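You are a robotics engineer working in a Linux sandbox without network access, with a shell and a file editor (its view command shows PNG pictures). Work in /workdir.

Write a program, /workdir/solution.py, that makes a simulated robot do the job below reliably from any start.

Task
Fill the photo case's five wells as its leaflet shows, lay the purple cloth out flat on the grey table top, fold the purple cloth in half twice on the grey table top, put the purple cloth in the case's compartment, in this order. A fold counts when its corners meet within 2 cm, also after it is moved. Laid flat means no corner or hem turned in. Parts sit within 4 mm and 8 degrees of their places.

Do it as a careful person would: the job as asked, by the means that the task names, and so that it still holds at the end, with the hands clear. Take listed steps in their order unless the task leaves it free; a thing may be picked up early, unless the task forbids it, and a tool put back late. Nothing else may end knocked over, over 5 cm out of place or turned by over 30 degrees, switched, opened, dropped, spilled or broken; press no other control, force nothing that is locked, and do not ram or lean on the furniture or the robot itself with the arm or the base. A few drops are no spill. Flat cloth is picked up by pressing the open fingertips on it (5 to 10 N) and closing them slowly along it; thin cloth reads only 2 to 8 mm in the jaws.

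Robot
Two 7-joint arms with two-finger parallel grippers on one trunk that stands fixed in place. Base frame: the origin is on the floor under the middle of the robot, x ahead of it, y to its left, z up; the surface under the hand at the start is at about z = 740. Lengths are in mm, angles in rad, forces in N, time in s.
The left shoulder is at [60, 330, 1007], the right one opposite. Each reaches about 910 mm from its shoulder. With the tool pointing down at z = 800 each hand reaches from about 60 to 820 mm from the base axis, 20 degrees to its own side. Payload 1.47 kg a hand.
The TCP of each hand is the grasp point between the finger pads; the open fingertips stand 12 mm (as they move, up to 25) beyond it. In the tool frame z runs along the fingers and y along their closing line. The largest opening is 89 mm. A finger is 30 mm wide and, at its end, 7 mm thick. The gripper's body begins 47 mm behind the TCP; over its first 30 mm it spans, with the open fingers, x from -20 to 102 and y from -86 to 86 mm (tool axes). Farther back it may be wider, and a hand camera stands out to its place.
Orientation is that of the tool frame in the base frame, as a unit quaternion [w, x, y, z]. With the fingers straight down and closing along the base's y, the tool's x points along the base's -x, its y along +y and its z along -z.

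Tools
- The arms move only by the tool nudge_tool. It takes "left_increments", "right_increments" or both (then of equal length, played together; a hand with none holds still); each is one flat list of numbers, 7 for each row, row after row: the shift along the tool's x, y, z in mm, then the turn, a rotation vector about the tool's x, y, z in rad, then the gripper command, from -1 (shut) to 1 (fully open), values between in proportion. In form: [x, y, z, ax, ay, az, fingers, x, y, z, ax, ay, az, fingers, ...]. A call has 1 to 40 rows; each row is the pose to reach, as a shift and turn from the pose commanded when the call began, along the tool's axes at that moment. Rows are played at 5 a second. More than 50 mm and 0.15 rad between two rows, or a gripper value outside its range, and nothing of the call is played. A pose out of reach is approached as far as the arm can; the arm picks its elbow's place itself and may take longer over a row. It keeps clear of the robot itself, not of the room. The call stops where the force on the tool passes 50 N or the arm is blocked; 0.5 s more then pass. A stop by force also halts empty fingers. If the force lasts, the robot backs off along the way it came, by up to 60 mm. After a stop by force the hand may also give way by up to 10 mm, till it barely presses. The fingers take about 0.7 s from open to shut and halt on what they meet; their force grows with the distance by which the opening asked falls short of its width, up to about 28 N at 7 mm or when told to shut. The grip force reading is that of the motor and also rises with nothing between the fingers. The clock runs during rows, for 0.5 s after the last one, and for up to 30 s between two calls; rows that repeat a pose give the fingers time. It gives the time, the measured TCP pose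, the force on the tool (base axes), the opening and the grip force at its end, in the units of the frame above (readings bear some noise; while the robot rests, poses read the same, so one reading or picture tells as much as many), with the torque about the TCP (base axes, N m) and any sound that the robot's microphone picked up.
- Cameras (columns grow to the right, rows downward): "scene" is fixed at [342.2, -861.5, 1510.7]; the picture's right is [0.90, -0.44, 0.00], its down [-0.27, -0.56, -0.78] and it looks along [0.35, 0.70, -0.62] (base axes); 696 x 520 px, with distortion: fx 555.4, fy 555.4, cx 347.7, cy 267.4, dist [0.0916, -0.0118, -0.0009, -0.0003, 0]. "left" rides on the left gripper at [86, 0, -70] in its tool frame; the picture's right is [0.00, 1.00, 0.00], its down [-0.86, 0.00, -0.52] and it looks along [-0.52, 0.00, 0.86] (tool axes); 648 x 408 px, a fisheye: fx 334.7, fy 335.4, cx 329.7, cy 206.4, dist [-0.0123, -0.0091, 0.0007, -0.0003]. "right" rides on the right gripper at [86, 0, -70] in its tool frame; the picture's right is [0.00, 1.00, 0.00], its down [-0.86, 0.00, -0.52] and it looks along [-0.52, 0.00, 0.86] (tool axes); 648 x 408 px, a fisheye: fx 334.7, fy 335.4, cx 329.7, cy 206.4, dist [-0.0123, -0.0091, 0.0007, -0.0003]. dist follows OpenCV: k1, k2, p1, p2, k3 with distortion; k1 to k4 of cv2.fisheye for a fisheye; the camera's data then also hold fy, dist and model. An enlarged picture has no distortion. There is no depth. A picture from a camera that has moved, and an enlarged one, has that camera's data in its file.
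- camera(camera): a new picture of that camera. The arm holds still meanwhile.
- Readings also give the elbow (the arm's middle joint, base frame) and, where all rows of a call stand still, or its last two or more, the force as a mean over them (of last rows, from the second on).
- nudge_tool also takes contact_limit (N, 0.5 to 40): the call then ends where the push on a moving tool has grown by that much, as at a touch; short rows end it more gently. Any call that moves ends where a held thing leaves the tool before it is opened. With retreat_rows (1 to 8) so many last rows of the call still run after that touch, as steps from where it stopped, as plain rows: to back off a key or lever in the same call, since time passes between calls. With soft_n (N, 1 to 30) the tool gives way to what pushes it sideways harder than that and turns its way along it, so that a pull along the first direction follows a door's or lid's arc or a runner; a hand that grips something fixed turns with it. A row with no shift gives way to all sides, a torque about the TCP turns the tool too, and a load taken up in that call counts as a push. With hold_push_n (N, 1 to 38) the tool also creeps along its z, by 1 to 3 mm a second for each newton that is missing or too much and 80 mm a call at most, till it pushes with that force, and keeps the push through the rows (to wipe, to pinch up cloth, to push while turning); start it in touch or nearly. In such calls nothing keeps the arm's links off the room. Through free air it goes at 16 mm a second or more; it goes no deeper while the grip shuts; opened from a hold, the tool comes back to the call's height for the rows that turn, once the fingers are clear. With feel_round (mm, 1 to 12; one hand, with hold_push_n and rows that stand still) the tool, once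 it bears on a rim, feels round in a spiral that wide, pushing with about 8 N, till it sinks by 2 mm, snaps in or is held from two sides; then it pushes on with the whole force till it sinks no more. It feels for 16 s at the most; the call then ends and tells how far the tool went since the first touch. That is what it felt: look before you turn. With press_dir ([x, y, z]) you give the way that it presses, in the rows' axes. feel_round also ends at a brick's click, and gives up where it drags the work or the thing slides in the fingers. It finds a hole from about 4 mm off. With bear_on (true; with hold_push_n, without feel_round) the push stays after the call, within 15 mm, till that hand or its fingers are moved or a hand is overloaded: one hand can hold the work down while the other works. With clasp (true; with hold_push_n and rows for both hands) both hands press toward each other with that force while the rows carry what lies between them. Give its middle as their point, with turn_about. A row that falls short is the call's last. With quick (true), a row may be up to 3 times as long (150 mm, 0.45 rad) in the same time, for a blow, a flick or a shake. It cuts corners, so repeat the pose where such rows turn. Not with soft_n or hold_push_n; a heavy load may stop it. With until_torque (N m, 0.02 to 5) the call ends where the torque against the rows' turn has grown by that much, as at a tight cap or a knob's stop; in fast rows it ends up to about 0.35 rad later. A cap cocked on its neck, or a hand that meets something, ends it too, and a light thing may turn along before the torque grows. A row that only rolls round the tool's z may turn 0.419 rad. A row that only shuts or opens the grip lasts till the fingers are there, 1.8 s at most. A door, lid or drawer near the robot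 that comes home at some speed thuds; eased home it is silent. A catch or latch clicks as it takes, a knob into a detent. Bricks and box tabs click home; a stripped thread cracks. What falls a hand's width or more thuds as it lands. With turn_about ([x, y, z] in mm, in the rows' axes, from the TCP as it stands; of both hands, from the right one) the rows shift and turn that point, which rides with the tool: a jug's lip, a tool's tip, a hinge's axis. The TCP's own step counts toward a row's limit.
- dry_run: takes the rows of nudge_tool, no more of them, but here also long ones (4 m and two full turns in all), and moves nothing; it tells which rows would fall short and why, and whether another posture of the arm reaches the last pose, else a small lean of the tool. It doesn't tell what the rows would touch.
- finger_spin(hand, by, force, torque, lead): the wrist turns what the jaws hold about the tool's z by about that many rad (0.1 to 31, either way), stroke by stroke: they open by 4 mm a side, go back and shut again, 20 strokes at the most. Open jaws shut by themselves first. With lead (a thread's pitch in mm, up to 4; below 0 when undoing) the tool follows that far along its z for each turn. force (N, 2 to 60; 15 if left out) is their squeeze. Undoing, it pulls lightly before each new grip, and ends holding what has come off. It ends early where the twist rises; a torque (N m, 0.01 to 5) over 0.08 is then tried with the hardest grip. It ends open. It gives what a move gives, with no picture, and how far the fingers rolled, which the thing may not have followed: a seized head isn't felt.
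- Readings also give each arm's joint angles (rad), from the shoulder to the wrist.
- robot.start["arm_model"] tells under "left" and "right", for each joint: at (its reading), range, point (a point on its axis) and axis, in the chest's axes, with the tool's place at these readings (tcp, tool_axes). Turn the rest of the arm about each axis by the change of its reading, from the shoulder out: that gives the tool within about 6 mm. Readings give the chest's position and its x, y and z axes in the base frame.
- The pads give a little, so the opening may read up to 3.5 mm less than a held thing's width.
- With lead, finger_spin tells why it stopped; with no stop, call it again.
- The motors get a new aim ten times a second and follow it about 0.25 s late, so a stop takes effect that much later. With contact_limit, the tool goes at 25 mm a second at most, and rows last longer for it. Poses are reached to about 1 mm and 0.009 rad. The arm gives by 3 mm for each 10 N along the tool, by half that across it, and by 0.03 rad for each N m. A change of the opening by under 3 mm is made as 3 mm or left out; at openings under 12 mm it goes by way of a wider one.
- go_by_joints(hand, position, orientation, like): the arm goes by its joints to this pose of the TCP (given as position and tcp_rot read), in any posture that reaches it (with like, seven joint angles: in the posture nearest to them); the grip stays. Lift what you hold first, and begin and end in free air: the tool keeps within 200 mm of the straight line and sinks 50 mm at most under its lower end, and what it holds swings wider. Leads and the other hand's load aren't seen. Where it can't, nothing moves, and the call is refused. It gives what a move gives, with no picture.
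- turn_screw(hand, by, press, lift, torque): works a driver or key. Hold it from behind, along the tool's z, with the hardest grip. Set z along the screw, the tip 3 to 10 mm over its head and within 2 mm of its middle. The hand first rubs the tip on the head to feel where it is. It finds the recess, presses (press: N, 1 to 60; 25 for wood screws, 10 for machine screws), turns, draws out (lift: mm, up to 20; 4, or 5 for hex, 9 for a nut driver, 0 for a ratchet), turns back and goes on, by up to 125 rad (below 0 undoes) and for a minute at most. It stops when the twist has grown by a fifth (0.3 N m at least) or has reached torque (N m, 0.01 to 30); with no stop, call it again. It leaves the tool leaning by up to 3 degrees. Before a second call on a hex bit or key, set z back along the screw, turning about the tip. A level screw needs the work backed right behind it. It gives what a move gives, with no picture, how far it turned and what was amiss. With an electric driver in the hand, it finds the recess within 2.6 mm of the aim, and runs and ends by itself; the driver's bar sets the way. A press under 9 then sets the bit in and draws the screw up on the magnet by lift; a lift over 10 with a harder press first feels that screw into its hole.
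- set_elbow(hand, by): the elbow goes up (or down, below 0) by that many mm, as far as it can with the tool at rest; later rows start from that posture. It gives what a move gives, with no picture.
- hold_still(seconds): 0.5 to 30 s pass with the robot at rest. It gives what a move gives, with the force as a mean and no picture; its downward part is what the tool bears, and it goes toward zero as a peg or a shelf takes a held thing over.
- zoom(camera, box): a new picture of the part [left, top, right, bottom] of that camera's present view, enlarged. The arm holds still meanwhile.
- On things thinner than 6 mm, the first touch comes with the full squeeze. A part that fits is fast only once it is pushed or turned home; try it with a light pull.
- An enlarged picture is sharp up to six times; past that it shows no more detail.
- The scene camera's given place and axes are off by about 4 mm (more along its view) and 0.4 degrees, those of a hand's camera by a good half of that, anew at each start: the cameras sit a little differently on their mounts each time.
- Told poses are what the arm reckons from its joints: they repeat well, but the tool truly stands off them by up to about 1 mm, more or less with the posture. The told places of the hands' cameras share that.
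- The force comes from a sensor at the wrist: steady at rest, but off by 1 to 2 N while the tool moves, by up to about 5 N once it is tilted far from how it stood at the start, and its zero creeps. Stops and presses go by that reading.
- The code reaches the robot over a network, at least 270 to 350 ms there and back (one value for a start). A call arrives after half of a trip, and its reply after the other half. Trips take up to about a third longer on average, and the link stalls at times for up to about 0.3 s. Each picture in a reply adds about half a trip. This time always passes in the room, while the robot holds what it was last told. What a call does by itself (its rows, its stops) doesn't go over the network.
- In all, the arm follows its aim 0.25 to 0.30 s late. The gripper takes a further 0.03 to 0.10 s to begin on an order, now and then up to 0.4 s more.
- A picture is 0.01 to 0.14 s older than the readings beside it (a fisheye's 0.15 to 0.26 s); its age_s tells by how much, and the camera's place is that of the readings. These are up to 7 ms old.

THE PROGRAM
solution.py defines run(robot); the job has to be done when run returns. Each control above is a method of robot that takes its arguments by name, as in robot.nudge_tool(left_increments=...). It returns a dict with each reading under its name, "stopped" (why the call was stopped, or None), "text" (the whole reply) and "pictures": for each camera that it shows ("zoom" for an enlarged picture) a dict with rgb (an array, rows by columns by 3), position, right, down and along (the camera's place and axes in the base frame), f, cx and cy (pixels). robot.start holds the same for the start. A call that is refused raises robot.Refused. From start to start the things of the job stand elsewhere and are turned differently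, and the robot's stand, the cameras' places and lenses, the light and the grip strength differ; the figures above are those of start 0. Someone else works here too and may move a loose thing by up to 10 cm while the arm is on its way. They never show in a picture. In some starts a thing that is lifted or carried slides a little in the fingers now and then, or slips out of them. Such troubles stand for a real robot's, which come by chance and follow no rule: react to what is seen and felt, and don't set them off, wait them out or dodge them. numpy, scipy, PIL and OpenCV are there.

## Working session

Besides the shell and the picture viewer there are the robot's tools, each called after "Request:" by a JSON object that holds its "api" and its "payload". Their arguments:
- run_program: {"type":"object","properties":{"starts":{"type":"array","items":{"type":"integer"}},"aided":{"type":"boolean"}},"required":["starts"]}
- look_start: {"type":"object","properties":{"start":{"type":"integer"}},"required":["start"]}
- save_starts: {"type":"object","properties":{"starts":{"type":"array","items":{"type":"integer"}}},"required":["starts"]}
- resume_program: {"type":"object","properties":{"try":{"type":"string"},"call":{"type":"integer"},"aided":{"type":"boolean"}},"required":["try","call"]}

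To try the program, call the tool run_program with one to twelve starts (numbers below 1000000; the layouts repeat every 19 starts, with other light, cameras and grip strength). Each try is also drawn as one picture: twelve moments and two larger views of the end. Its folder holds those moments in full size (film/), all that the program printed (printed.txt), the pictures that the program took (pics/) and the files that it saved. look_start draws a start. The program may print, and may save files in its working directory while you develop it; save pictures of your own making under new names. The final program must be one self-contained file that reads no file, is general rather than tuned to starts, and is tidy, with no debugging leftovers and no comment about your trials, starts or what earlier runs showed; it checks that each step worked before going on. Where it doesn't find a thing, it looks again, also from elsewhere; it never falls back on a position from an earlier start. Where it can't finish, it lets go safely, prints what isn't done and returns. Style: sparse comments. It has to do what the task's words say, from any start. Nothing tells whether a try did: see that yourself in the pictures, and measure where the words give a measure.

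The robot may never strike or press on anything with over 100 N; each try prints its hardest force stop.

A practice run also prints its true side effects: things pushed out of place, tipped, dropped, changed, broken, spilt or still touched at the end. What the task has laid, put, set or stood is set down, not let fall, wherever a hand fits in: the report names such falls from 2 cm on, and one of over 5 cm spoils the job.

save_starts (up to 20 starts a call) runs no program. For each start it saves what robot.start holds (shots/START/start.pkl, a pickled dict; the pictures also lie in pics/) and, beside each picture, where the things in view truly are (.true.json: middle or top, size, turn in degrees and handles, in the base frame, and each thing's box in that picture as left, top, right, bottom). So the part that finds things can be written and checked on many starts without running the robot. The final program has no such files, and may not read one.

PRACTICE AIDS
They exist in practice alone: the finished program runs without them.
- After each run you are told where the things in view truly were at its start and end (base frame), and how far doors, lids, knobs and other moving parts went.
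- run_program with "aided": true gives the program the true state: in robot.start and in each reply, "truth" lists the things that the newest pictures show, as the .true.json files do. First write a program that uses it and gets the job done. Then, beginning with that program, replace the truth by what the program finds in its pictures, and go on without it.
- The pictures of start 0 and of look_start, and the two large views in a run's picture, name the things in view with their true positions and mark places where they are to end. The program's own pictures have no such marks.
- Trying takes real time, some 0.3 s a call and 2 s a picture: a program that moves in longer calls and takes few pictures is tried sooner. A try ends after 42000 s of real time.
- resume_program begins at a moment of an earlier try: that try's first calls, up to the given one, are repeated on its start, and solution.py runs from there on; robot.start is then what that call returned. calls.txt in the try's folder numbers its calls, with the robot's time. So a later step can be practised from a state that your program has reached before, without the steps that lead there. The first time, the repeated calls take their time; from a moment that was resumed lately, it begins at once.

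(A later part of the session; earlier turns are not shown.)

Request:
{"api": "run_program", "payload": {"starts": [163,164,165,166,167,168,169,170,171,172,173,175], "aided": true}}

```text
start 163: the program ran to its end; ended at 881 s after 276 calls; force stops 0; side effects: none; picture: runs/065_start163/film.png
truly, at the start (base frame, mm): orange photo case middle [492.0, -174.0, 753.0], turned -68.0 degrees; puck light middle [579.0, -443.0, 765.0], turned -8.0 degrees; macro lens middle [327.0, -437.0, 768.0], turned -85.0 degrees; ball head middle [391.0, -431.0, 777.0], turned -85.0 degrees; putty pot middle [503.0, -420.0, 767.0], turned -85.0 degrees; lens spray middle [449.0, -354.0, 751.0], turned -175.0 degrees; purple cloth middle [435.0, 158.0, 758.0], its own corners [[469.0, 264.0, 741.0], [489.0, 133.0, 741.0], [365.0, 131.0, 757.0], [344.0, 148.0, 741.0]], 25% lying open; grey table top top [649.0, -60.0, 740.0], turned 90.0 degrees; case's compartment top [544.0, -153.0, 745.0], turned -68.0 degrees; narrow plywood board middle [459.0, -425.0, 744.0], turned -85.0 degrees
truly, at the end (base frame, mm): orange photo case middle [492.0, -174.0, 753.0], turned -68.0 degrees; puck light middle [579.0, -443.0, 765.0], turned -8.0 degrees; macro lens middle [327.0, -437.0, 768.0], turned -85.0 degrees; ball head middle [391.0, -431.0, 777.0], turned -85.0 degrees; putty pot middle [503.0, -420.0, 767.0], turned -85.0 degrees; lens spray middle [449.0, -354.0, 751.0], turned -175.0 degrees; purple cloth middle [536.0, 124.0, 750.0], its own corners [[512.0, 189.0, 741.0], [686.0, 194.0, 748.0], [500.0, 131.0, 749.0], [336.0, 67.0, 741.0]], 49% lying open; grey table top top [649.0, -60.0, 740.0], turned 90.0 degrees; case's compartment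 top [544.0, -153.0, 745.0], turned -68.0 degrees; narrow plywood board middle [459.0, -425.0, 744.0], turned -85.0 degrees; cross coupler middle [595.0, -585.0, 753.0], turned -45.0 degrees; teal gear motor middle [595.0, -686.0, 758.0], turned -90.0 degrees; nylon spacer middle [690.0, -580.0, 758.0], turned -90.0 degrees
Stopped: CAP. Not done: lay the cloth flat, fold the cloth, fold the cloth again, put the cloth in the compartment.

start 164: the program ran to its end; ended at 492 s after 171 calls; force stops 0; side effects: none; picture: runs/065_start164/film.png
truly, at the start (base frame, mm): orange photo case middle [577.0, -225.0, 753.0], turned -87.0 degrees; puck light middle [574.0, -439.0, 765.0], turned -93.0 degrees; macro lens middle [325.0, -426.0, 768.0], turned -93.0 degrees; ball head middle [392.0, -359.0, 754.0], turned 61.0 degrees; putty pot middle [511.0, -459.0, 767.0], turned -149.0 degrees; lens spray middle [453.0, -441.0, 780.0], turned 13.0 degrees; purple cloth middle [387.0, 87.0, 759.0], its own corners [[386.0, 209.0, 741.0], [445.0, 94.0, 741.0], [340.0, 42.0, 763.0], [365.0, -2.0, 762.0]], 22% lying open; grey table top top [649.0, -60.0, 740.0], turned 90.0 degrees; case's compartment top [633.0, -222.0, 745.0], turned -87.0 degrees; narrow plywood board middle [456.0, -433.0, 744.0], turned -93.0 degrees
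truly, at the end (base frame, mm): orange photo case middle [578.0, -225.0, 753.0], turned -87.0 degrees; puck light middle [574.0, -439.0, 765.0], turned -93.0 degrees; macro lens middle [325.0, -426.0, 768.0], turned -93.0 degrees; ball head middle [392.0, -359.0, 754.0], turned 61.0 degrees; putty pot middle [511.0, -459.0, 767.0], turned -149.0 degrees; lens spray middle [453.0, -441.0, 780.0], turned 13.0 degrees; purple cloth middle [633.0, -219.0, 747.0], its own corners [[549.0, -137.0, 747.0], [549.0, -137.0, 746.0], [546.0, -145.0, 746.0], [548.0, -141.0, 749.0]], 26% lying open; grey table top top [649.0, -60.0, 740.0], turned 90.0 degrees; case's compartment top [633.0, -222.0, 745.0], turned -87.0 degrees; narrow plywood board middle [456.0, -433.0, 744.0], turned -93.0 degrees; cross coupler middle [595.0, -585.0, 753.0], turned -45.0 degrees; teal gear motor middle [595.0, -686.0, 758.0], turned -90.0 degrees; nylon spacer middle [690.0, -580.0, 758.0], turned -90.0 degrees
Done: the wells are filled and the cloth lies folded in the compartment.

start 165: the program ran to its end; ended at 965 s after 304 calls; force stops 0; side effects: none; picture: runs/065_start165/film.png
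truly, at the start (base frame, mm): orange photo case middle [437.0, -180.0, 753.0], turned -95.0 degrees; puck light middle [522.0, -393.0, 765.0], turned -111.0 degrees; macro lens middle [273.0, -375.0, 768.0], turned -90.0 degrees; ball head middle [337.0, -375.0, 777.0], turned -90.0 degrees; putty pot middle [448.0, -403.0, 767.0], turned -139.0 degrees; lens spray middle [362.0, -307.0, 762.0], turned -140.0 degrees; purple cloth middle [389.0, 92.0, 757.0], its own corners [[389.0, 211.0, 741.0], [443.0, 95.0, 741.0], [311.0, -6.0, 789.0], [334.0, 15.0, 753.0]], 22% lying open; grey table top top [599.0, -10.0, 740.0], turned 90.0 degrees; case's compartment top [493.0, -184.0, 745.0], turned -95.0 degrees; narrow plywood board middle [405.0, -375.0, 744.0], turned -90.0 degrees
truly, at the end (base frame, mm): orange photo case middle [437.0, -180.0, 753.0], turned -95.0 degrees; puck light middle [522.0, -393.0, 765.0], turned -111.0 degrees; macro lens middle [273.0, -375.0, 768.0], turned -90.0 degrees; ball head middle [337.0, -375.0, 777.0], turned -90.0 degrees; putty pot middle [448.0, -403.0, 767.0], turned -139.0 degrees; lens spray middle [362.0, -307.0, 762.0], turned -140.0 degrees; purple cloth middle [488.0, 139.0, 748.0], its own corners [[563.0, 227.0, 741.0], [271.0, 148.0, 757.0], [539.0, 171.0, 741.0], [686.0, 87.0, 741.0]], 59% lying open; grey table top top [599.0, -10.0, 740.0], turned 90.0 degrees; case's compartment top [493.0, -184.0, 745.0], turned -95.0 degrees; narrow plywood board middle [405.0, -375.0, 744.0], turned -90.0 degrees; cross coupler middle [545.0, -535.0, 753.0], turned -45.0 degrees; teal gear motor middle [545.0, -636.0, 758.0], turned -90.0 degrees; nylon spacer middle [640.0, -530.0, 758.0], turned -90.0 degrees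; nylon spacer middle [640.0, -560.0, 758.0], turned -90.0 degrees; brass thumb nut middle [640.0, -590.0, 754.0], turned -90.0 degrees; pin rack middle [640.0, -575.0, 747.0], turned -90.0 degrees
Stopped: CAP. Not done: lay the cloth flat, fold the cloth, fold the cloth again, put the cloth in the compartment.

start 166: the program ran to its end; ended at 831 s after 272 calls; force stops 0; side effects: none; picture: runs/065_start166/film.png
truly, at the start (base frame, mm): orange photo case middle [416.0, -238.0, 753.0], turned -91.0 degrees; puck light middle [525.0, -450.0, 765.0], turned -90.0 degrees; macro lens middle [273.0, -425.0, 768.0], turned -90.0 degrees; ball head middle [337.0, -425.0, 777.0], turned -90.0 degrees; putty pot middle [462.0, -397.0, 767.0], turned 8.0 degrees; lens spray middle [392.0, -425.0, 780.0], turned -90.0 degrees; purple cloth middle [358.0, 99.0, 761.0], its own corners [[374.0, 207.0, 741.0], [427.0, 87.0, 741.0], [259.0, -32.0, 764.0], [297.0, 83.0, 741.0]], 22% lying open; grey table top top [599.0, -60.0, 740.0], turned 90.0 degrees; case's compartment top [472.0, -239.0, 745.0], turned -91.0 degrees; narrow plywood board middle [405.0, -425.0, 744.0], turned -90.0 degrees
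truly, at the end (base frame, mm): orange photo case middle [416.0, -238.0, 753.0], turned -91.0 degrees; puck light middle [525.0, -450.0, 765.0], turned -90.0 degrees; macro lens middle [273.0, -425.0, 768.0], turned -90.0 degrees; ball head middle [337.0, -425.0, 777.0], turned -90.0 degrees; putty pot middle [462.0, -397.0, 767.0], turned 8.0 degrees; lens spray middle [392.0, -425.0, 780.0], turned -90.0 degrees; purple cloth middle [552.0, 159.0, 755.0], its own corners [[567.0, 101.0, 741.0], [404.0, 93.0, 755.0], [421.0, 95.0, 749.0], [617.0, 244.0, 744.0]], 32% lying open; grey table top top [599.0, -60.0, 740.0], turned 90.0 degrees; case's compartment top [472.0, -239.0, 745.0], turned -91.0 degrees; narrow plywood board middle [405.0, -425.0, 744.0], turned -90.0 degrees; cross coupler middle [545.0, -585.0, 753.0], turned -45.0 degrees; nylon spacer middle [640.0, -580.0, 758.0], turned -90.0 degrees; teal gear motor middle [545.0, -686.0, 758.0], turned -90.0 degrees; nylon spacer middle [640.0, -610.0, 758.0], turned -90.0 degrees; brass thumb nut middle [640.0, -640.0, 754.0], turned -90.0 degrees; pin rack middle [640.0, -625.0, 747.0], turned -90.0 degrees
Stopped: CAP. Not done: lay the cloth flat, fold the cloth, fold the cloth again, put the cloth in the compartment.

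start 167: the program ran to its end; ended at 656 s after 221 calls; force stops 0; side effects: none; picture: runs/065_start167/film.png
truly, at the start (base frame, mm): orange photo case middle [464.0, -128.0, 753.0], turned 73.0 degrees; puck light middle [508.0, -393.0, 765.0], turned 83.0 degrees; macro lens middle [275.0, -355.0, 768.0], turned -94.0 degrees; ball head middle [339.0, -359.0, 777.0], turned -94.0 degrees; putty pot middle [435.0, -331.0, 767.0], turned 94.0 degrees; lens spray middle [400.0, -385.0, 780.0], turned -83.0 degrees; purple cloth middle [334.0, 171.0, 757.0], its own corners [[360.0, 288.0, 741.0], [392.0, 157.0, 740.0], [214.0, 107.0, 767.0], [235.0, 119.0, 741.0]], 27% lying open; grey table top top [599.0, -10.0, 740.0], turned 90.0 degrees; case's compartment top [411.0, -112.0, 745.0], turned 73.0 degrees; narrow plywood board middle [406.0, -364.0, 744.0], turned -94.0 degrees
truly, at the end (base frame, mm): orange photo case middle [464.0, -129.0, 753.0], turned 73.0 degrees; puck light middle [508.0, -393.0, 765.0], turned 83.0 degrees; macro lens middle [275.0, -355.0, 768.0], turned -94.0 degrees; ball head middle [339.0, -359.0, 777.0], turned -94.0 degrees; putty pot middle [435.0, -331.0, 767.0], turned 94.0 degrees; lens spray middle [400.0, -385.0, 780.0], turned -83.0 degrees; purple cloth middle [411.0, -112.0, 747.0], its own corners [[509.0, -50.0, 747.0], [507.0, -55.0, 748.0], [515.0, -61.0, 746.0], [512.0, -48.0, 746.0]], 27% lying open; grey table top top [599.0, -10.0, 740.0], turned 90.0 degrees; case's compartment top [411.0, -112.0, 745.0], turned 73.0 degrees; narrow plywood board middle [406.0, -364.0, 744.0], turned -94.0 degrees; cross coupler middle [545.0, -535.0, 753.0], turned -45.0 degrees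; teal gear motor middle [545.0, -636.0, 758.0], turned -90.0 degrees; nylon spacer middle [640.0, -530.0, 758.0], turned -90.0 degrees; nylon spacer middle [640.0, -560.0, 758.0], turned -90.0 degrees; brass thumb nut middle [640.0, -590.0, 754.0], turned -90.0 degrees; pin rack middle [640.0, -575.0, 747.0], turned -90.0 degrees
Done: the wells are filled and the cloth lies folded in the compartment.

start 168: the program ran to its end; ended at 754 s after 243 calls; force stops 0; side effects: none; picture: runs/065_start168/film.png
truly, at the start (base frame, mm): orange photo case middle [555.0, -127.0, 753.0], turned -6.0 degrees; puck light middle [572.0, -394.0, 765.0], turned -95.0 degrees; macro lens middle [323.0, -372.0, 768.0], turned -95.0 degrees; ball head middle [379.0, -342.0, 777.0], turned -60.0 degrees; putty pot middle [498.0, -388.0, 767.0], turned -95.0 degrees; lens spray middle [432.0, -392.0, 780.0], turned -73.0 degrees; purple cloth middle [402.0, 188.0, 758.0], its own corners [[429.0, 295.0, 741.0], [469.0, 169.0, 742.0], [283.0, 91.0, 741.0], [383.0, 119.0, 768.0]], 21% lying open; grey table top top [649.0, -10.0, 740.0], turned 90.0 degrees; case's compartment top [561.0, -72.0, 745.0], turned -6.0 degrees; narrow plywood board middle [455.0, -384.0, 744.0], turned -95.0 degrees
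truly, at the end (base frame, mm): orange photo case middle [555.0, -127.0, 753.0], turned -6.0 degrees; puck light middle [572.0, -394.0, 765.0], turned -95.0 degrees; macro lens middle [323.0, -372.0, 768.0], turned -95.0 degrees; ball head middle [379.0, -342.0, 777.0], turned -60.0 degrees; putty pot middle [498.0, -388.0, 767.0], turned -95.0 degrees; lens spray middle [432.0, -392.0, 780.0], turned -73.0 degrees; purple cloth middle [534.0, 144.0, 750.0], its own corners [[355.0, 201.0, 749.0], [405.0, 136.0, 746.0], [616.0, 205.0, 760.0], [534.0, 142.0, 741.0]], 37% lying open; grey table top top [649.0, -10.0, 740.0], turned 90.0 degrees; case's compartment top [561.0, -72.0, 745.0], turned -6.0 degrees; narrow plywood board middle [455.0, -384.0, 744.0], turned -95.0 degrees; cross coupler middle [595.0, -535.0, 753.0], turned -45.0 degrees; teal gear motor middle [595.0, -636.0, 758.0], turned -90.0 degrees; nylon spacer middle [690.0, -530.0, 758.0], turned -90.0 degrees; nylon spacer middle [690.0, -560.0, 758.0], turned -90.0 degrees
Stopped: CAP. Not done: lay the cloth flat, fold the cloth, fold the cloth again, put the cloth in the compartment.

start 169: the program ran to its end; ended at 546 s after 192 calls; force stops 0; side effects: none; picture: runs/065_start169/film.png
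truly, at the start (base frame, mm): orange photo case middle [557.0, -100.0, 753.0], turned -78.0 degrees; puck light middle [578.0, -294.0, 765.0], turned 83.0 degrees; macro lens middle [323.0, -325.0, 768.0], turned -90.0 degrees; ball head middle [387.0, -325.0, 777.0], turned -90.0 degrees; putty pot middle [442.0, -264.0, 756.0], turned -174.0 degrees; lens spray middle [472.0, -341.0, 780.0], turned -49.0 degrees; purple cloth middle [453.0, 97.0, 759.0], its own corners [[447.0, 213.0, 741.0], [514.0, 94.0, 742.0], [367.0, -1.0, 741.0], [404.0, 4.0, 796.0]], 22% lying open; grey table top top [648.0, 40.0, 740.0], turned 90.0 degrees; case's compartment top [612.0, -88.0, 745.0], turned -78.0 degrees; narrow plywood board middle [455.0, -325.0, 744.0], turned -90.0 degrees; cross coupler middle [595.0, -485.0, 753.0], turned -45.0 degrees; nylon spacer middle [690.0, -480.0, 758.0], turned -90.0 degrees
truly, at the end (base frame, mm): orange photo case middle [560.0, -105.0, 753.0], turned -78.0 degrees; puck light middle [578.0, -294.0, 765.0], turned 83.0 degrees; macro lens middle [323.0, -325.0, 768.0], turned -90.0 degrees; ball head middle [387.0, -325.0, 777.0], turned -90.0 degrees; putty pot middle [442.0, -264.0, 756.0], turned -174.0 degrees; lens spray middle [472.0, -341.0, 780.0], turned -49.0 degrees; purple cloth middle [609.0, -97.0, 747.0], its own corners [[666.0, -2.0, 750.0], [673.0, -4.0, 747.0], [665.0, 7.0, 746.0], [659.0, 8.0, 748.0]], 27% lying open; grey table top top [648.0, 40.0, 740.0], turned 90.0 degrees; case's compartment top [615.0, -93.0, 745.0], turned -78.0 degrees; narrow plywood board middle [455.0, -325.0, 744.0], turned -90.0 degrees; cross coupler middle [595.0, -485.0, 753.0], turned -45.0 degrees; teal gear motor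 middle [595.0, -586.0, 758.0], turned -90.0 degrees; nylon spacer middle [690.0, -480.0, 758.0], turned -90.0 degrees; nylon spacer middle [690.0, -510.0, 758.0], turned -90.0 degrees; brass thumb nut middle [690.0, -540.0, 754.0], turned -90.0 degrees; pin rack middle [690.0, -525.0, 747.0], turned -90.0 degrees
Done: the wells are filled and the cloth lies folded in the compartment.

start 170: the program ran to its end; ended at 612 s after 200 calls; force stops 0; side effects: none; picture: runs/065_start170/film.png
truly, at the start (base frame, mm): orange photo case middle [560.0, -205.0, 753.0], turned -80.0 degrees; puck light middle [673.0, -425.0, 765.0], turned -90.0 degrees; macro lens middle [423.0, -425.0, 768.0], turned -90.0 degrees; ball head middle [503.0, -445.0, 777.0], turned -176.0 degrees; putty pot middle [599.0, -436.0, 767.0], turned -134.0 degrees; lens spray middle [525.0, -399.0, 780.0], turned -179.0 degrees; purple cloth middle [487.0, 62.0, 758.0], its own corners [[499.0, 198.0, 741.0], [534.0, 68.0, 741.0], [380.0, 5.0, 761.0], [390.0, 9.0, 741.0]], 23% lying open; grey table top top [749.0, -60.0, 740.0], turned 90.0 degrees; case's compartment top [616.0, -196.0, 745.0], turned -80.0 degrees; narrow plywood board middle [555.0, -425.0, 744.0], turned -90.0 degrees
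truly, at the end (base frame, mm): orange photo case middle [560.0, -205.0, 753.0], turned -80.0 degrees; puck light middle [673.0, -425.0, 765.0], turned -90.0 degrees; macro lens middle [423.0, -425.0, 768.0], turned -90.0 degrees; ball head middle [503.0, -445.0, 777.0], turned -176.0 degrees; putty pot middle [599.0, -436.0, 767.0], turned -134.0 degrees; lens spray middle [525.0, -399.0, 780.0], turned -179.0 degrees; purple cloth middle [613.0, -192.0, 747.0], its own corners [[520.0, -121.0, 750.0], [523.0, -123.0, 749.0], [523.0, -126.0, 756.0], [525.0, -120.0, 756.0]], 26% lying open; grey table top top [749.0, -60.0, 740.0], turned 90.0 degrees; case's compartment top [616.0, -196.0, 745.0], turned -80.0 degrees; narrow plywood board middle [555.0, -425.0, 744.0], turned -90.0 degrees
Done: the wells are filled and the cloth lies folded in the compartment.

start 171: the program ran to its end; ended at 862 s after 280 calls; force stops 0; side effects: none; picture: runs/065_start171/film.png
truly, at the start (base frame, mm): orange photo case middle [561.0, -133.0, 753.0], turned -84.0 degrees; puck light middle [625.0, -392.0, 765.0], turned -102.0 degrees; macro lens middle [380.0, -341.0, 768.0], turned -102.0 degrees; ball head middle [435.0, -373.0, 777.0], turned 132.0 degrees; putty pot middle [562.0, -387.0, 767.0], turned -48.0 degrees; lens spray middle [497.0, -365.0, 780.0], turned -102.0 degrees; purple cloth middle [423.0, 136.0, 759.0], its own corners [[456.0, 253.0, 741.0], [487.0, 131.0, 741.0], [344.0, 104.0, 741.0], [334.0, 107.0, 741.0]], 25% lying open; grey table top top [699.0, -10.0, 740.0], turned 90.0 degrees; case's compartment top [617.0, -127.0, 745.0], turned -84.0 degrees; narrow plywood board middle [510.0, -368.0, 744.0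], turned -102.0 degrees
truly, at the end (base frame, mm): orange photo case middle [561.0, -133.0, 753.0], turned -84.0 degrees; puck light middle [625.0, -392.0, 765.0], turned -102.0 degrees; macro lens middle [380.0, -341.0, 768.0], turned -102.0 degrees; ball head middle [435.0, -373.0, 777.0], turned 132.0 degrees; putty pot middle [562.0, -387.0, 767.0], turned -48.0 degrees; lens spray middle [497.0, -365.0, 780.0], turned -102.0 degrees; purple cloth middle [609.0, -121.0, 748.0], its own corners [[670.0, -24.0, 746.0], [670.0, -31.0, 766.0], [671.0, -23.0, 752.0], [669.0, -24.0, 751.0]], 27% lying open; grey table top top [699.0, -10.0, 740.0], turned 90.0 degrees; case's compartment top [617.0, -127.0, 745.0], turned -84.0 degrees; narrow plywood board middle [510.0, -368.0, 744.0], turned -102.0 degrees; cross coupler middle [645.0, -535.0, 753.0], turned -45.0 degrees; teal gear motor middle [645.0, -636.0, 758.0], turned -90.0 degrees
Done: the wells are filled and the cloth lies folded in the compartment.

start 172: the program ran to its end; ended at 412 s after 142 calls; force stops 0; side effects: none; picture: runs/065_start172/film.png
truly, at the start (base frame, mm): orange photo case middle [572.0, -289.0, 753.0], turned -99.0 degrees; puck light middle [625.0, -537.0, 765.0], turned -96.0 degrees; macro lens middle [376.0, -512.0, 768.0], turned -96.0 degrees; ball head middle [439.0, -518.0, 777.0], turned -96.0 degrees; putty pot middle [551.0, -530.0, 767.0], turned -96.0 degrees; lens spray middle [494.0, -524.0, 780.0], turned -96.0 degrees; purple cloth middle [436.0, -91.0, 761.0], its own corners [[423.0, 28.0, 741.0], [506.0, -63.0, 741.0], [377.0, -218.0, 740.0], [378.0, -183.0, 752.0]], 22% lying open; grey table top top [699.0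, -160.0, 740.0], turned 90.0 degrees; case's compartment top [627.0, -297.0, 745.0], turned -99.0 degrees; narrow plywood board middle [507.0, -525.0, 744.0], turned -96.0 degrees
truly, at the end (base frame, mm): orange photo case middle [572.0, -290.0, 753.0], turned -99.0 degrees; puck light middle [625.0, -537.0, 765.0], turned -96.0 degrees; macro lens middle [376.0, -512.0, 768.0], turned -96.0 degrees; ball head middle [439.0, -518.0, 777.0], turned -96.0 degrees; putty pot middle [551.0, -530.0, 767.0], turned -96.0 degrees; lens spray middle [494.0, -524.0, 780.0], turned -96.0 degrees; purple cloth middle [627.0, -300.0, 747.0], its own corners [[562.0, -203.0, 747.0], [567.0, -205.0, 746.0], [562.0, -207.0, 746.0], [560.0, -208.0, 748.0]], 26% lying open; grey table top top [699.0, -160.0, 740.0], turned 90.0 degrees; case's compartment top [628.0, -299.0, 745.0], turned -99.0 degrees; narrow plywood board middle [507.0, -525.0, 744.0], turned -96.0 degrees
Done: the wells are filled and the cloth lies folded in the compartment.

start 173: the program ran to its end; ended at 879 s after 301 calls; force stops 0; side effects: none; picture: runs/065_start173/film.png
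truly, at the start (base frame, mm): orange photo case middle [480.0, -259.0, 753.0], turned -80.0 degrees; puck light middle [572.0, -470.0, 765.0], turned -87.0 degrees; macro lens middle [322.0, -484.0, 768.0], turned -87.0 degrees; ball head middle [386.0, -481.0, 777.0], turned -87.0 degrees; putty pot middle [463.0, -485.0, 767.0], turned -143.0 degrees; lens spray middle [414.0, -410.0, 762.0], turned -175.0 degrees; purple cloth middle [369.0, -30.0, 757.0], its own corners [[383.0, 95.0, 741.0], [422.0, -28.0, 741.0], [264.0, -122.0, 757.0], [232.0, -77.0, 723.0]], 29% lying open; grey table top top [649.0, -110.0, 740.0], turned 90.0 degrees; case's compartment top [535.0, -250.0, 745.0], turned -80.0 degrees; narrow plywood board middle [454.0, -477.0, 744.0], turned -87.0 degrees; cross coupler middle [595.0, -635.0, 753.0], turned -45.0 degrees
truly, at the end (base frame, mm): orange photo case middle [480.0, -259.0, 753.0], turned -80.0 degrees; puck light middle [572.0, -470.0, 765.0], turned -87.0 degrees; macro lens middle [322.0, -484.0, 768.0], turned -87.0 degrees; ball head middle [386.0, -481.0, 777.0], turned -87.0 degrees; putty pot middle [463.0, -485.0, 767.0], turned -143.0 degrees; lens spray middle [414.0, -410.0, 762.0], turned -175.0 degrees; purple cloth middle [531.0, -245.0, 747.0], its own corners [[435.0, -176.0, 750.0], [443.0, -177.0, 746.0], [435.0, -181.0, 746.0], [436.0, -180.0, 751.0]], 26% lying open; grey table top top [649.0, -110.0, 740.0], turned 90.0 degrees; case's compartment top [535.0, -250.0, 745.0], turned -80.0 degrees; narrow plywood board middle [454.0, -477.0, 744.0], turned -87.0 degrees; cross coupler middle [595.0, -635.0, 753.0], turned -45.0 degrees
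Done: the wells are filled and the cloth lies folded in the compartment.

start 175: the program ran to its end; ended at 798 s after 257 calls; force stops 0; side effects: none; picture: runs/065_start175/film.png
truly, at the start (base frame, mm): orange photo case middle [520.0, -154.0, 753.0], turned -93.0 degrees; puck light middle [528.0, -390.0, 765.0], turned -93.0 degrees; macro lens middle [278.0, -377.0, 768.0], turned -93.0 degrees; ball head middle [342.0, -380.0, 777.0], turned -93.0 degrees; putty pot middle [454.0, -386.0, 767.0], turned -93.0 degrees; lens spray middle [378.0, -309.0, 751.0], turned 177.0 degrees; purple cloth middle [398.0, 168.0, 758.0], its own corners [[426.0, 287.0, 741.0], [479.0, 178.0, 741.0], [343.0, 120.0, 761.0], [383.0, 94.0, 757.0]], 23% lying open; grey table top top [599.0, -10.0, 740.0], turned 90.0 degrees; case's compartment top [576.0, -157.0, 745.0], turned -93.0 degrees; narrow plywood board middle [410.0, -384.0, 744.0], turned -93.0 degrees
truly, at the end (base frame, mm): orange photo case middle [521.0, -157.0, 753.0], turned -93.0 degrees; puck light middle [528.0, -390.0, 765.0], turned -93.0 degrees; macro lens middle [278.0, -377.0, 768.0], turned -93.0 degrees; ball head middle [342.0, -380.0, 777.0], turned -93.0 degrees; putty pot middle [454.0, -386.0, 767.0], turned -93.0 degrees; lens spray middle [378.0, -309.0, 751.0], turned 177.0 degrees; purple cloth middle [479.0, 147.0, 753.0], its own corners [[697.0, 87.0, 742.0], [455.0, 210.0, 741.0], [447.0, 149.0, 741.0], [479.0, 148.0, 741.0]], 27% lying open; grey table top top [599.0, -10.0, 740.0], turned 90.0 degrees; case's compartment top [577.0, -160.0, 745.0], turned -93.0 degrees; narrow plywood board middle [410.0, -384.0, 744.0], turned -93.0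 degrees; cross coupler middle [545.0, -535.0, 753.0], turned -45.0 degrees; teal gear motor middle [545.0, -636.0, 758.0], turned -90.0 degrees; nylon spacer middle [640.0, -530.0, 758.0], turned -90.0 degrees; nylon spacer middle [640.0, -560.0, 758.0], turned -90.0 degrees; brass thumb nut middle [640.0, -590.0, 754.0], turned -90.0 degrees; pin rack middle [640.0, -575.0, 747.0], turned -90.0 degrees
Stopped: CAP. Not done: lay the cloth flat, fold the cloth, fold the cloth again, put the cloth in the compartment.
```

```bash
cd /workdir; for d in runs/065_start*; do echo "== $d"; grep -h "CURL\|F1Z\|STRIP\|CLAMP\|REP\|PHASE\|SUCCESS\|nipped\|scoop\|crease\|LOST\|snag\|STOPPED\|Trace" $d/log.txt | grep -v "base\.\|early\." | sed 's/\.0\b//g; s/, /,/g' | cut -c1-130; done | head -330
```

```text
== runs/065_start163
  CURL [(-2,0),(1,0),(2,0),(1,0)] 0
PHASE fold the cloth
  F1Z ['B0','T0','T0','B0']
PHASE fold the cloth again
  STRIP lat [2,0,0,-3] along [177,172,-175,-156] z [0,0,1,0]
  crease 2
  CLAMP fail
PHASE again
STOPPED CAP
== runs/065_start164
  CURL [(1,0),(2,0),(-1,0),(0,0)] 0
PHASE fold the cloth
  F1Z ['B0','B0','T0','T0']
PHASE fold the cloth again
  STRIP lat [-0,-6,2,4] along [172,179,-168,-173] z [0,0,0,0]
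  crease 5.9
  REP hang fwd [14,8,-9,-12] lat [1,-4,2,2] z [22,13,13,22] max 25 [2.7,3.1]
  REP steep fwd [13,-2,-7,-4] lat [5,-3,-2,-0] z [0,0,0,2] max 21 [3.1,3.1]
  REP long fwd [10,-3,-6,-2] lat [3,-2,-2,1] z [0,0,0,2] max 17 [3.1,3.1]
  REP yawp no way
  REP yawm fwd [11,-2,-8,-1] lat [3,-3,-2,1] z [0,0,0,3] max 19 [2.7,3.1]
  REP base fwd [10,-3,-6,-2] lat [3,-3,-1,1] z [0,0,0,3] max 17 [3.1,3.1]
  REP early fwd [11,-2,-7,-2] lat [3,-2,-2,1] z [0,0,0,3] max 18 [2.7,2.7]
  REP hang2 fwd [11,10,-9,-12] lat [3,1,-1,-4] z [20,11,8,18] max 24 [2.7,2.7]
  REP seen fwd [12,-1,-8,-3] lat [4,-1,-2,-1] z [0,0,0,3] max 21 [88.9,32]
PHASE put the cloth in the compartment
  scoop height [np.float64(-3.041587222101498)]
  scooped [3.5]
  REP seen fwd [4,-3,-3,1] lat [3,-2,-2,0] z [5,5,6,8] max 9 [88.9,88.9]
SUCCESS
== runs/065_start165
STOPPED CAP
== runs/065_start166
  CURL [(-2,0),(2,2),(9,11),(5,2)] 0
PHASE fold the cloth
  F1Z ['T2','B11','B2','T0']
PHASE fold the cloth again
  STRIP lat [1,-4,1,2] along [171,168,-175,-173] z [0,0,0,0]
  crease 2.4
  CLAMP fail
PHASE fold the cloth again
  STRIP lat [3,-3,-1,1] along [167,171,-174,-173] z [2,0,0,0]
  crease 2.4
  REP hang fwd [13,3,-8,-8] lat [12,-3,-9,-1] z [14,5,0,4] max 33 [2.8,2.4]
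  REP yawp fwd [14,-2,-9,-3] lat [14,-4,-7,-3] z [0,1,2,2] max 30 [3.2,2.4]
  REP yawm no way
  REP base fwd [12,-4,-7,-1] lat [12,-5,-5,-2] z [0,1,2,2] max 25 [2.8,2.4]
  REP early fwd [13,-5,-8,-1] lat [12,-5,-5,-2] z [0,1,2,2] max 27 [2.8,2.4]
  REP e60 fwd [11,-4,-8,0] lat [10,-4,-5,-1] z [0,1,2,2] max 24 [2.4,2.4]
  REP steep fwd [14,-6,-8,1] lat [9,-4,-5,-0] z [0,0,1,1] max 27 [2.4,2.4]
  REP hang2 fwd [16,10,-7,-18] lat [12,-3,-6,-3] z [13,0,0,6] max 38 [2.4,2.4]
  REP seen fwd [14,-7,-8,1] lat [12,-5,-5,-2] z [0,1,1,3] max 28 [88.8,32.3]
PHASE again
STOPPED CAP
== runs/065_start167
  CURL [(1,0),(5,4),(0,0),(9,11)] 0
PHASE fold the cloth
  F1Z ['B11','T0','T4','B0']
PHASE fold the cloth again
  STRIP lat [2,-0,-1,-0] along [172,176,-168,-175] z [3,2,0,1]
  crease 4.4
  REP hang fwd [13,9,-6,-17] lat [7,-1,0,-6] z [25,15,15,18] max 34 [3.6,3.9]
  REP yawm no way
  REP base fwd [8,-5,-3,-0] lat [4,-3,0,-1] z [0,0,0,1] max 14 [3.6,3.9]
  REP early fwd [6,-3,-4,1] lat [3,-0,-1,-2] z [0,0,0,1] max 11 [3.1,3.9]
  REP e60 fwd [6,-3,-4,1] lat [3,-0,-2,-1] z [0,0,0,1] max 12 [3.1,2.9]
  REP steep fwd [11,-5,-6,-1] lat [5,0,-3,-3] z [0,0,0,2] max 18 [3.1,2.9]
  REP long fwd [9,-4,-6,2] lat [5,-0,-3,-2] z [0,0,0,1] max 16 [3.1,2.9]
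  REP fast fwd [9,-5,-6,2] lat [5,-1,-2,-2] z [0,0,0,1] max 17 [3.1,2.9]
  REP hang2 fwd [8,7,-4,-12] lat [8,-1,-2,-5] z [18,5,7,14] max 24 [2.9,2.9]
  REP seen fwd [10,-6,-6,1] lat [6,-1,-2,-2] z [0,0,0,1] max 18 [88.9,31.7]
PHASE put the cloth in the compartment
  scoop height [np.float64(-2.9943357687094476)]
  scooped [3.6]
  REP seen fwd [8,-5,-4,0] lat [2,3,-1,-4] z [5,5,6,7] max 13 [88.9,88.9]
SUCCESS
== runs/065_start168
  CURL [(1,0),(12,13),(1,1),(0,0)] 0
PHASE fold the cloth
  F1Z ['T0','B1','B13','T0']
PHASE fold the cloth again
  STRIP lat [-4,-6,6,4] along [176,169,-172,-169] z [0,0,0,1]
  crease 5.3
  REP hang fwd [11,7,-1,-18] lat [0,-2,1,1] z [25,21,21,27] max 29 [3.1,2.8]
  REP base fwd [6,-5,-5,4] lat [1,-6,3,2] z [0,0,0,1] max 13 [3.1,2.8]
  REP early fwd [5,-5,-5,5] lat [0,-4,2,2] z [0,0,0,1] max 12 [3.1,2.8]
  REP e60 fwd [5,-5,-7,7] lat [1,-2,-0,1] z [0,0,0,1] max 14 [3.1,2.8]
  REP steep fwd [5,-6,-6,7] lat [-1,-5,3,3] z [0,0,0,0] max 15 [3.1,2.8]
  REP long fwd [6,-6,-7,8] lat [-0,-4,1,3] z [0,0,0,1] max 15 [3.1,2.8]
  REP yawp fwd [11,-8,-9,6] lat [6,-4,-2,0] z [0,0,0,1] max 21 [3.1,2.8]
  REP hang2 fwd [2,2,1,-5] lat [0,-2,0,1] z [21,12,12,26] max 16 [2.8,2.8]
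  REP seen fwd [7,-7,-7,7] lat [2,-4,-0,1] z [0,0,0,1] max 15 [88.7,32.5]
PHASE again
STOPPED CAP
== runs/065_start169
  CURL [(0,0),(7,0),(-1,0),(0,0)] 0
PHASE fold the cloth
  F1Z ['T0','T0','B0','B0']
PHASE fold the cloth again
  STRIP lat [1,-1,-0,1] along [167,171,-172,-176] z [4,6,0,0]
  crease 2.6
  REP hang fwd [11,11,-10,-12] lat [4,1,-4,-0] z [24,18,14,20] max 25 [3.3,2.6]
  REP early fwd [9,-3,-6,-0] lat [3,-0,-3,-0] z [0,0,1,2] max 16 [3.6,2.6]
  REP e60 fwd [8,-3,-7,2] lat [1,2,-4,2] z [0,0,2,3] max 16 [3.3,2.6]
  REP steep fwd [9,-5,-6,1] lat [0,-1,-2,2] z [0,0,1,2] max 15 [3.3,2.6]
  REP long fwd [10,-4,-7,2] lat [2,2,-5,0] z [0,0,1,3] max 18 [3.3,2.6]
  REP yawp fwd [10,-5,-7,2] lat [1,0,-2,1] z [0,0,2,3] max 17 [3.3,2.6]
  REP yawm fwd [30,-13,-15,-3] lat [-27,8,6,12] z [-1,0,1,1] max 56 [3.3,2.6]
  REP fast fwd [31,-11,-15,-4] lat [-24,9,5,9] z [-1,0,1,2] max 54 [3.3,2.6]
  REP hang2 fwd [17,6,-12,-11] lat [-7,6,1,0] z [30,12,11,23] max 35 [2.6,2.6]
  REP seen fwd [32,-13,-16,-4] lat [-23,9,5,8] z [-1,0,1,2] max 55 [88.4,31.7]
PHASE put the cloth in the compartment
  scoop height [np.float64(-2.694335768709493)]
  scooped [5]
  REP seen fwd [10,-4,-9,3] lat [1,3,-1,-3] z [6,5,7,9] max 18 [88.4,88.4]
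SUCCESS
== runs/065_start170
  CURL [(0,0),(3,2),(3,0),(3,2)] 0
PHASE fold the cloth
  F1Z ['B2','T0','T2','B0']
PHASE fold the cloth again
  STRIP lat [-3,-5,3,4] along [157,175,-171,-171] z [1,2,3,5]
  crease 4.8
  REP hang fwd [8,10,-7,-11] lat [-3,-2,0,4] z [35,17,16,25] max 25 [4.8,3.6]
  REP e60 fwd [15,-4,-8,-2] lat [1,-1,-2,2] z [7,3,10,10] max 23 [4.4,3.6]
  REP steep fwd [14,-5,-7,-3] lat [2,-0,-2,0] z [3,2,7,7] max 21 [4.4,3.6]
  REP long fwd [15,-3,-8,-3] lat [1,2,-3,-1] z [5,6,9,9] max 23 [4.4,3.6]
  REP yawp no way
  REP yawm fwd [12,-3,-7,-2] lat [-0,2,-2,1] z [4,4,8,8] max 20 [4.4,3.6]
  REP base fwd [14,-2,-6,-5] lat [0,2,-2,0] z [3,4,8,8] max 21 [4.4,3.6]
  REP hang2 fwd [7,5,-5,-7] lat [-2,2,-2,2] z [31,18,16,23] max 20 [4.4,3.6]
  REP seen fwd [13,-2,-6,-5] lat [0,3,-2,-1] z [4,3,8,9] max 20 [88.4,31.9]
PHASE put the cloth in the compartment
  scoop height [np.float64(-3.041587222101498)]
  scooped [3.6]
  REP seen fwd [1,-2,-2,3] lat [-0,2,-3,1] z [8,9,15,15] max 8 [88.4,88.8]
SUCCESS
== runs/065_start171
  CURL [(7,9),(4,6),(9,14),(3,5)] 0.2
PHASE fold the cloth
  F1Z ['T5','T9','B6','B14']
PHASE fold the cloth again
  STRIP lat [6,-12,1,4] along [171,151,-173,-169] z [15,0,0,15]
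  crease 3.2
  REP seen fwd [3,-1,-4,3] lat [-6,1,4,0] z [0,6,6,27] max 28 [88.8,32]
PHASE put the cloth in the compartment
  scoop height [np.float64(-2.33535432366898)]
  scooped [3.2]
  REP seen fwd [-1,-2,-0,3] lat [1,1,3,-5] z [5,10,11,25] max 21 [88.8,86.5]
SUCCESS
== runs/065_start172
  CURL [(0,-2),(2,0),(4,5),(-1,0)] 0
PHASE fold the cloth
  F1Z ['B0','B5','T0','T-2']
PHASE fold the cloth again
  STRIP lat [1,-2,-1,2] along [173,170,-169,-172] z [0,0,0,0]
  crease 6
  REP hang fwd [11,5,2,-17] lat [1,-3,-0,2] z [16,15,11,19] max 28 [2.8,5.6]
  REP long fwd [10,4,-8,-5] lat [3,-3,-1,1] z [0,0,1,1] max 18 [3.2,5.6]
  REP yawp no way
  REP yawm fwd [6,1,-5,-3] lat [1,-5,1,3] z [0,0,0,1] max 11 [3.2,5.6]
  REP base fwd [8,1,-4,-4] lat [1,-4,2,2] z [0,0,0,1] max 12 [3.2,5.6]
  REP early fwd [8,2,-6,-4] lat [2,-4,0,2] z [0,0,0,1] max 13 [3.2,5.6]
  REP e60 no way
  REP hang2 fwd [4,2,-1,-5] lat [0,-5,2,3] z [12,10,9,14] max 11 [3.2,5.2]
  REP seen fwd [6,1,-4,-3] lat [1,-5,1,3] z [0,0,0,1] max 10 [88.8,32.4]
PHASE put the cloth in the compartment
  scoop height [np.float64(-2.3415872221014524)]
  scooped [3.2]
  REP seen fwd [1,0,-3,1] lat [1,-4,0,3] z [5,5,6,7] max 8 [88.8,88.8]
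SUCCESS
== runs/065_start173
  CURL [(0,2),(2,0),(-2,0),(1,0)] 0
PHASE fold the cloth
  F1Z ['B0','B0','T0','T2']
PHASE fold the cloth again
  STRIP lat [3,1,-2,-2] along [171,173,-172,-174] z [2,2,0,3]
  crease 2
  CLAMP fail
PHASE again
  CURL [(0,0),(2,0),(-1,0),(1,0)] 0
PHASE fold the cloth
  F1Z ['B0','B0','T0','T0']
PHASE fold the cloth again
  STRIP lat [4,-12,4,4] along [172,164,-169,-175] z [2,6,0,0]
  crease 6
  REP seen fwd [10,6,-11,-4] lat [7,-18,6,5] z [0,-1,1,4] max 30 [88.7,32.5]
PHASE put the cloth in the compartment
  scoop height [np.float64(-3.3415872221014524)]
  scooped [3.6]
  REP seen fwd [3,-2,-2,2] lat [2,-6,2,1] z [5,5,9,10] max 9 [88.7,88.7]
SUCCESS
== runs/065_start175
  CURL [(3,0),(5,6),(-2,0),(1,0)] 0
PHASE fold the cloth
  F1Z ['T0','T6','B0','B0']
PHASE fold the cloth again
  STRIP lat [-1,-1,2,-1] along [171,175,-171,-167] z [7,0,0,3]
  crease 5.1
  REP hang fwd [17,14,-13,-18] lat [-1,2,4,-6] z [24,6,11,20] max 36 [2.7,2.4]
  REP base fwd [11,-8,-7,4] lat [-6,4,0,1] z [0,0,2,5] max 22 [2.7,2.4]
  REP early fwd [10,-8,-7,5] lat [-8,5,1,2] z [0,0,2,4] max 22 [2.7,2.4]
  REP e60 fwd [8,-8,-8,7] lat [-9,5,1,3] z [0,0,3,6] max 21 [2.4,2.4]
  REP steep fwd [26,-13,-13,-1] lat [-35,13,9,12] z [7,0,1,2] max 62 [2.4,2.4]
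  REP long fwd [20,-12,-11,4] lat [-27,9,7,11] z [6,0,1,3] max 49 [2.4,2.4]
  REP yawp fwd [14,-9,-10,5] lat [-3,5,-2,0] z [-1,0,2,4] max 24 [2.4,2.4]
  REP fast fwd [12,-10,-9,8] lat [-8,3,1,4] z [0,0,3,4] max 25 [2.4,2.4]
  REP hang2 fwd [10,13,-9,-13] lat [2,-6,4,-0] z [24,4,8,22] max 32 [2.4,2.4]
  REP seen fwd [11,-8,-10,7] lat [-7,4,-1,4] z [0,0,4,4] max 23 [88.4,31.6]
PHASE put the cloth in the compartment
  scoop height [np.float64(-3.9943357687094476)]
  scooped [5.1]
  REP seen fwd [10,-6,-9,5] lat [-1,5,1,-5] z [5,5,10,11] max 19 [88.4,88.4]
PHASE again
STOPPED CAP
```

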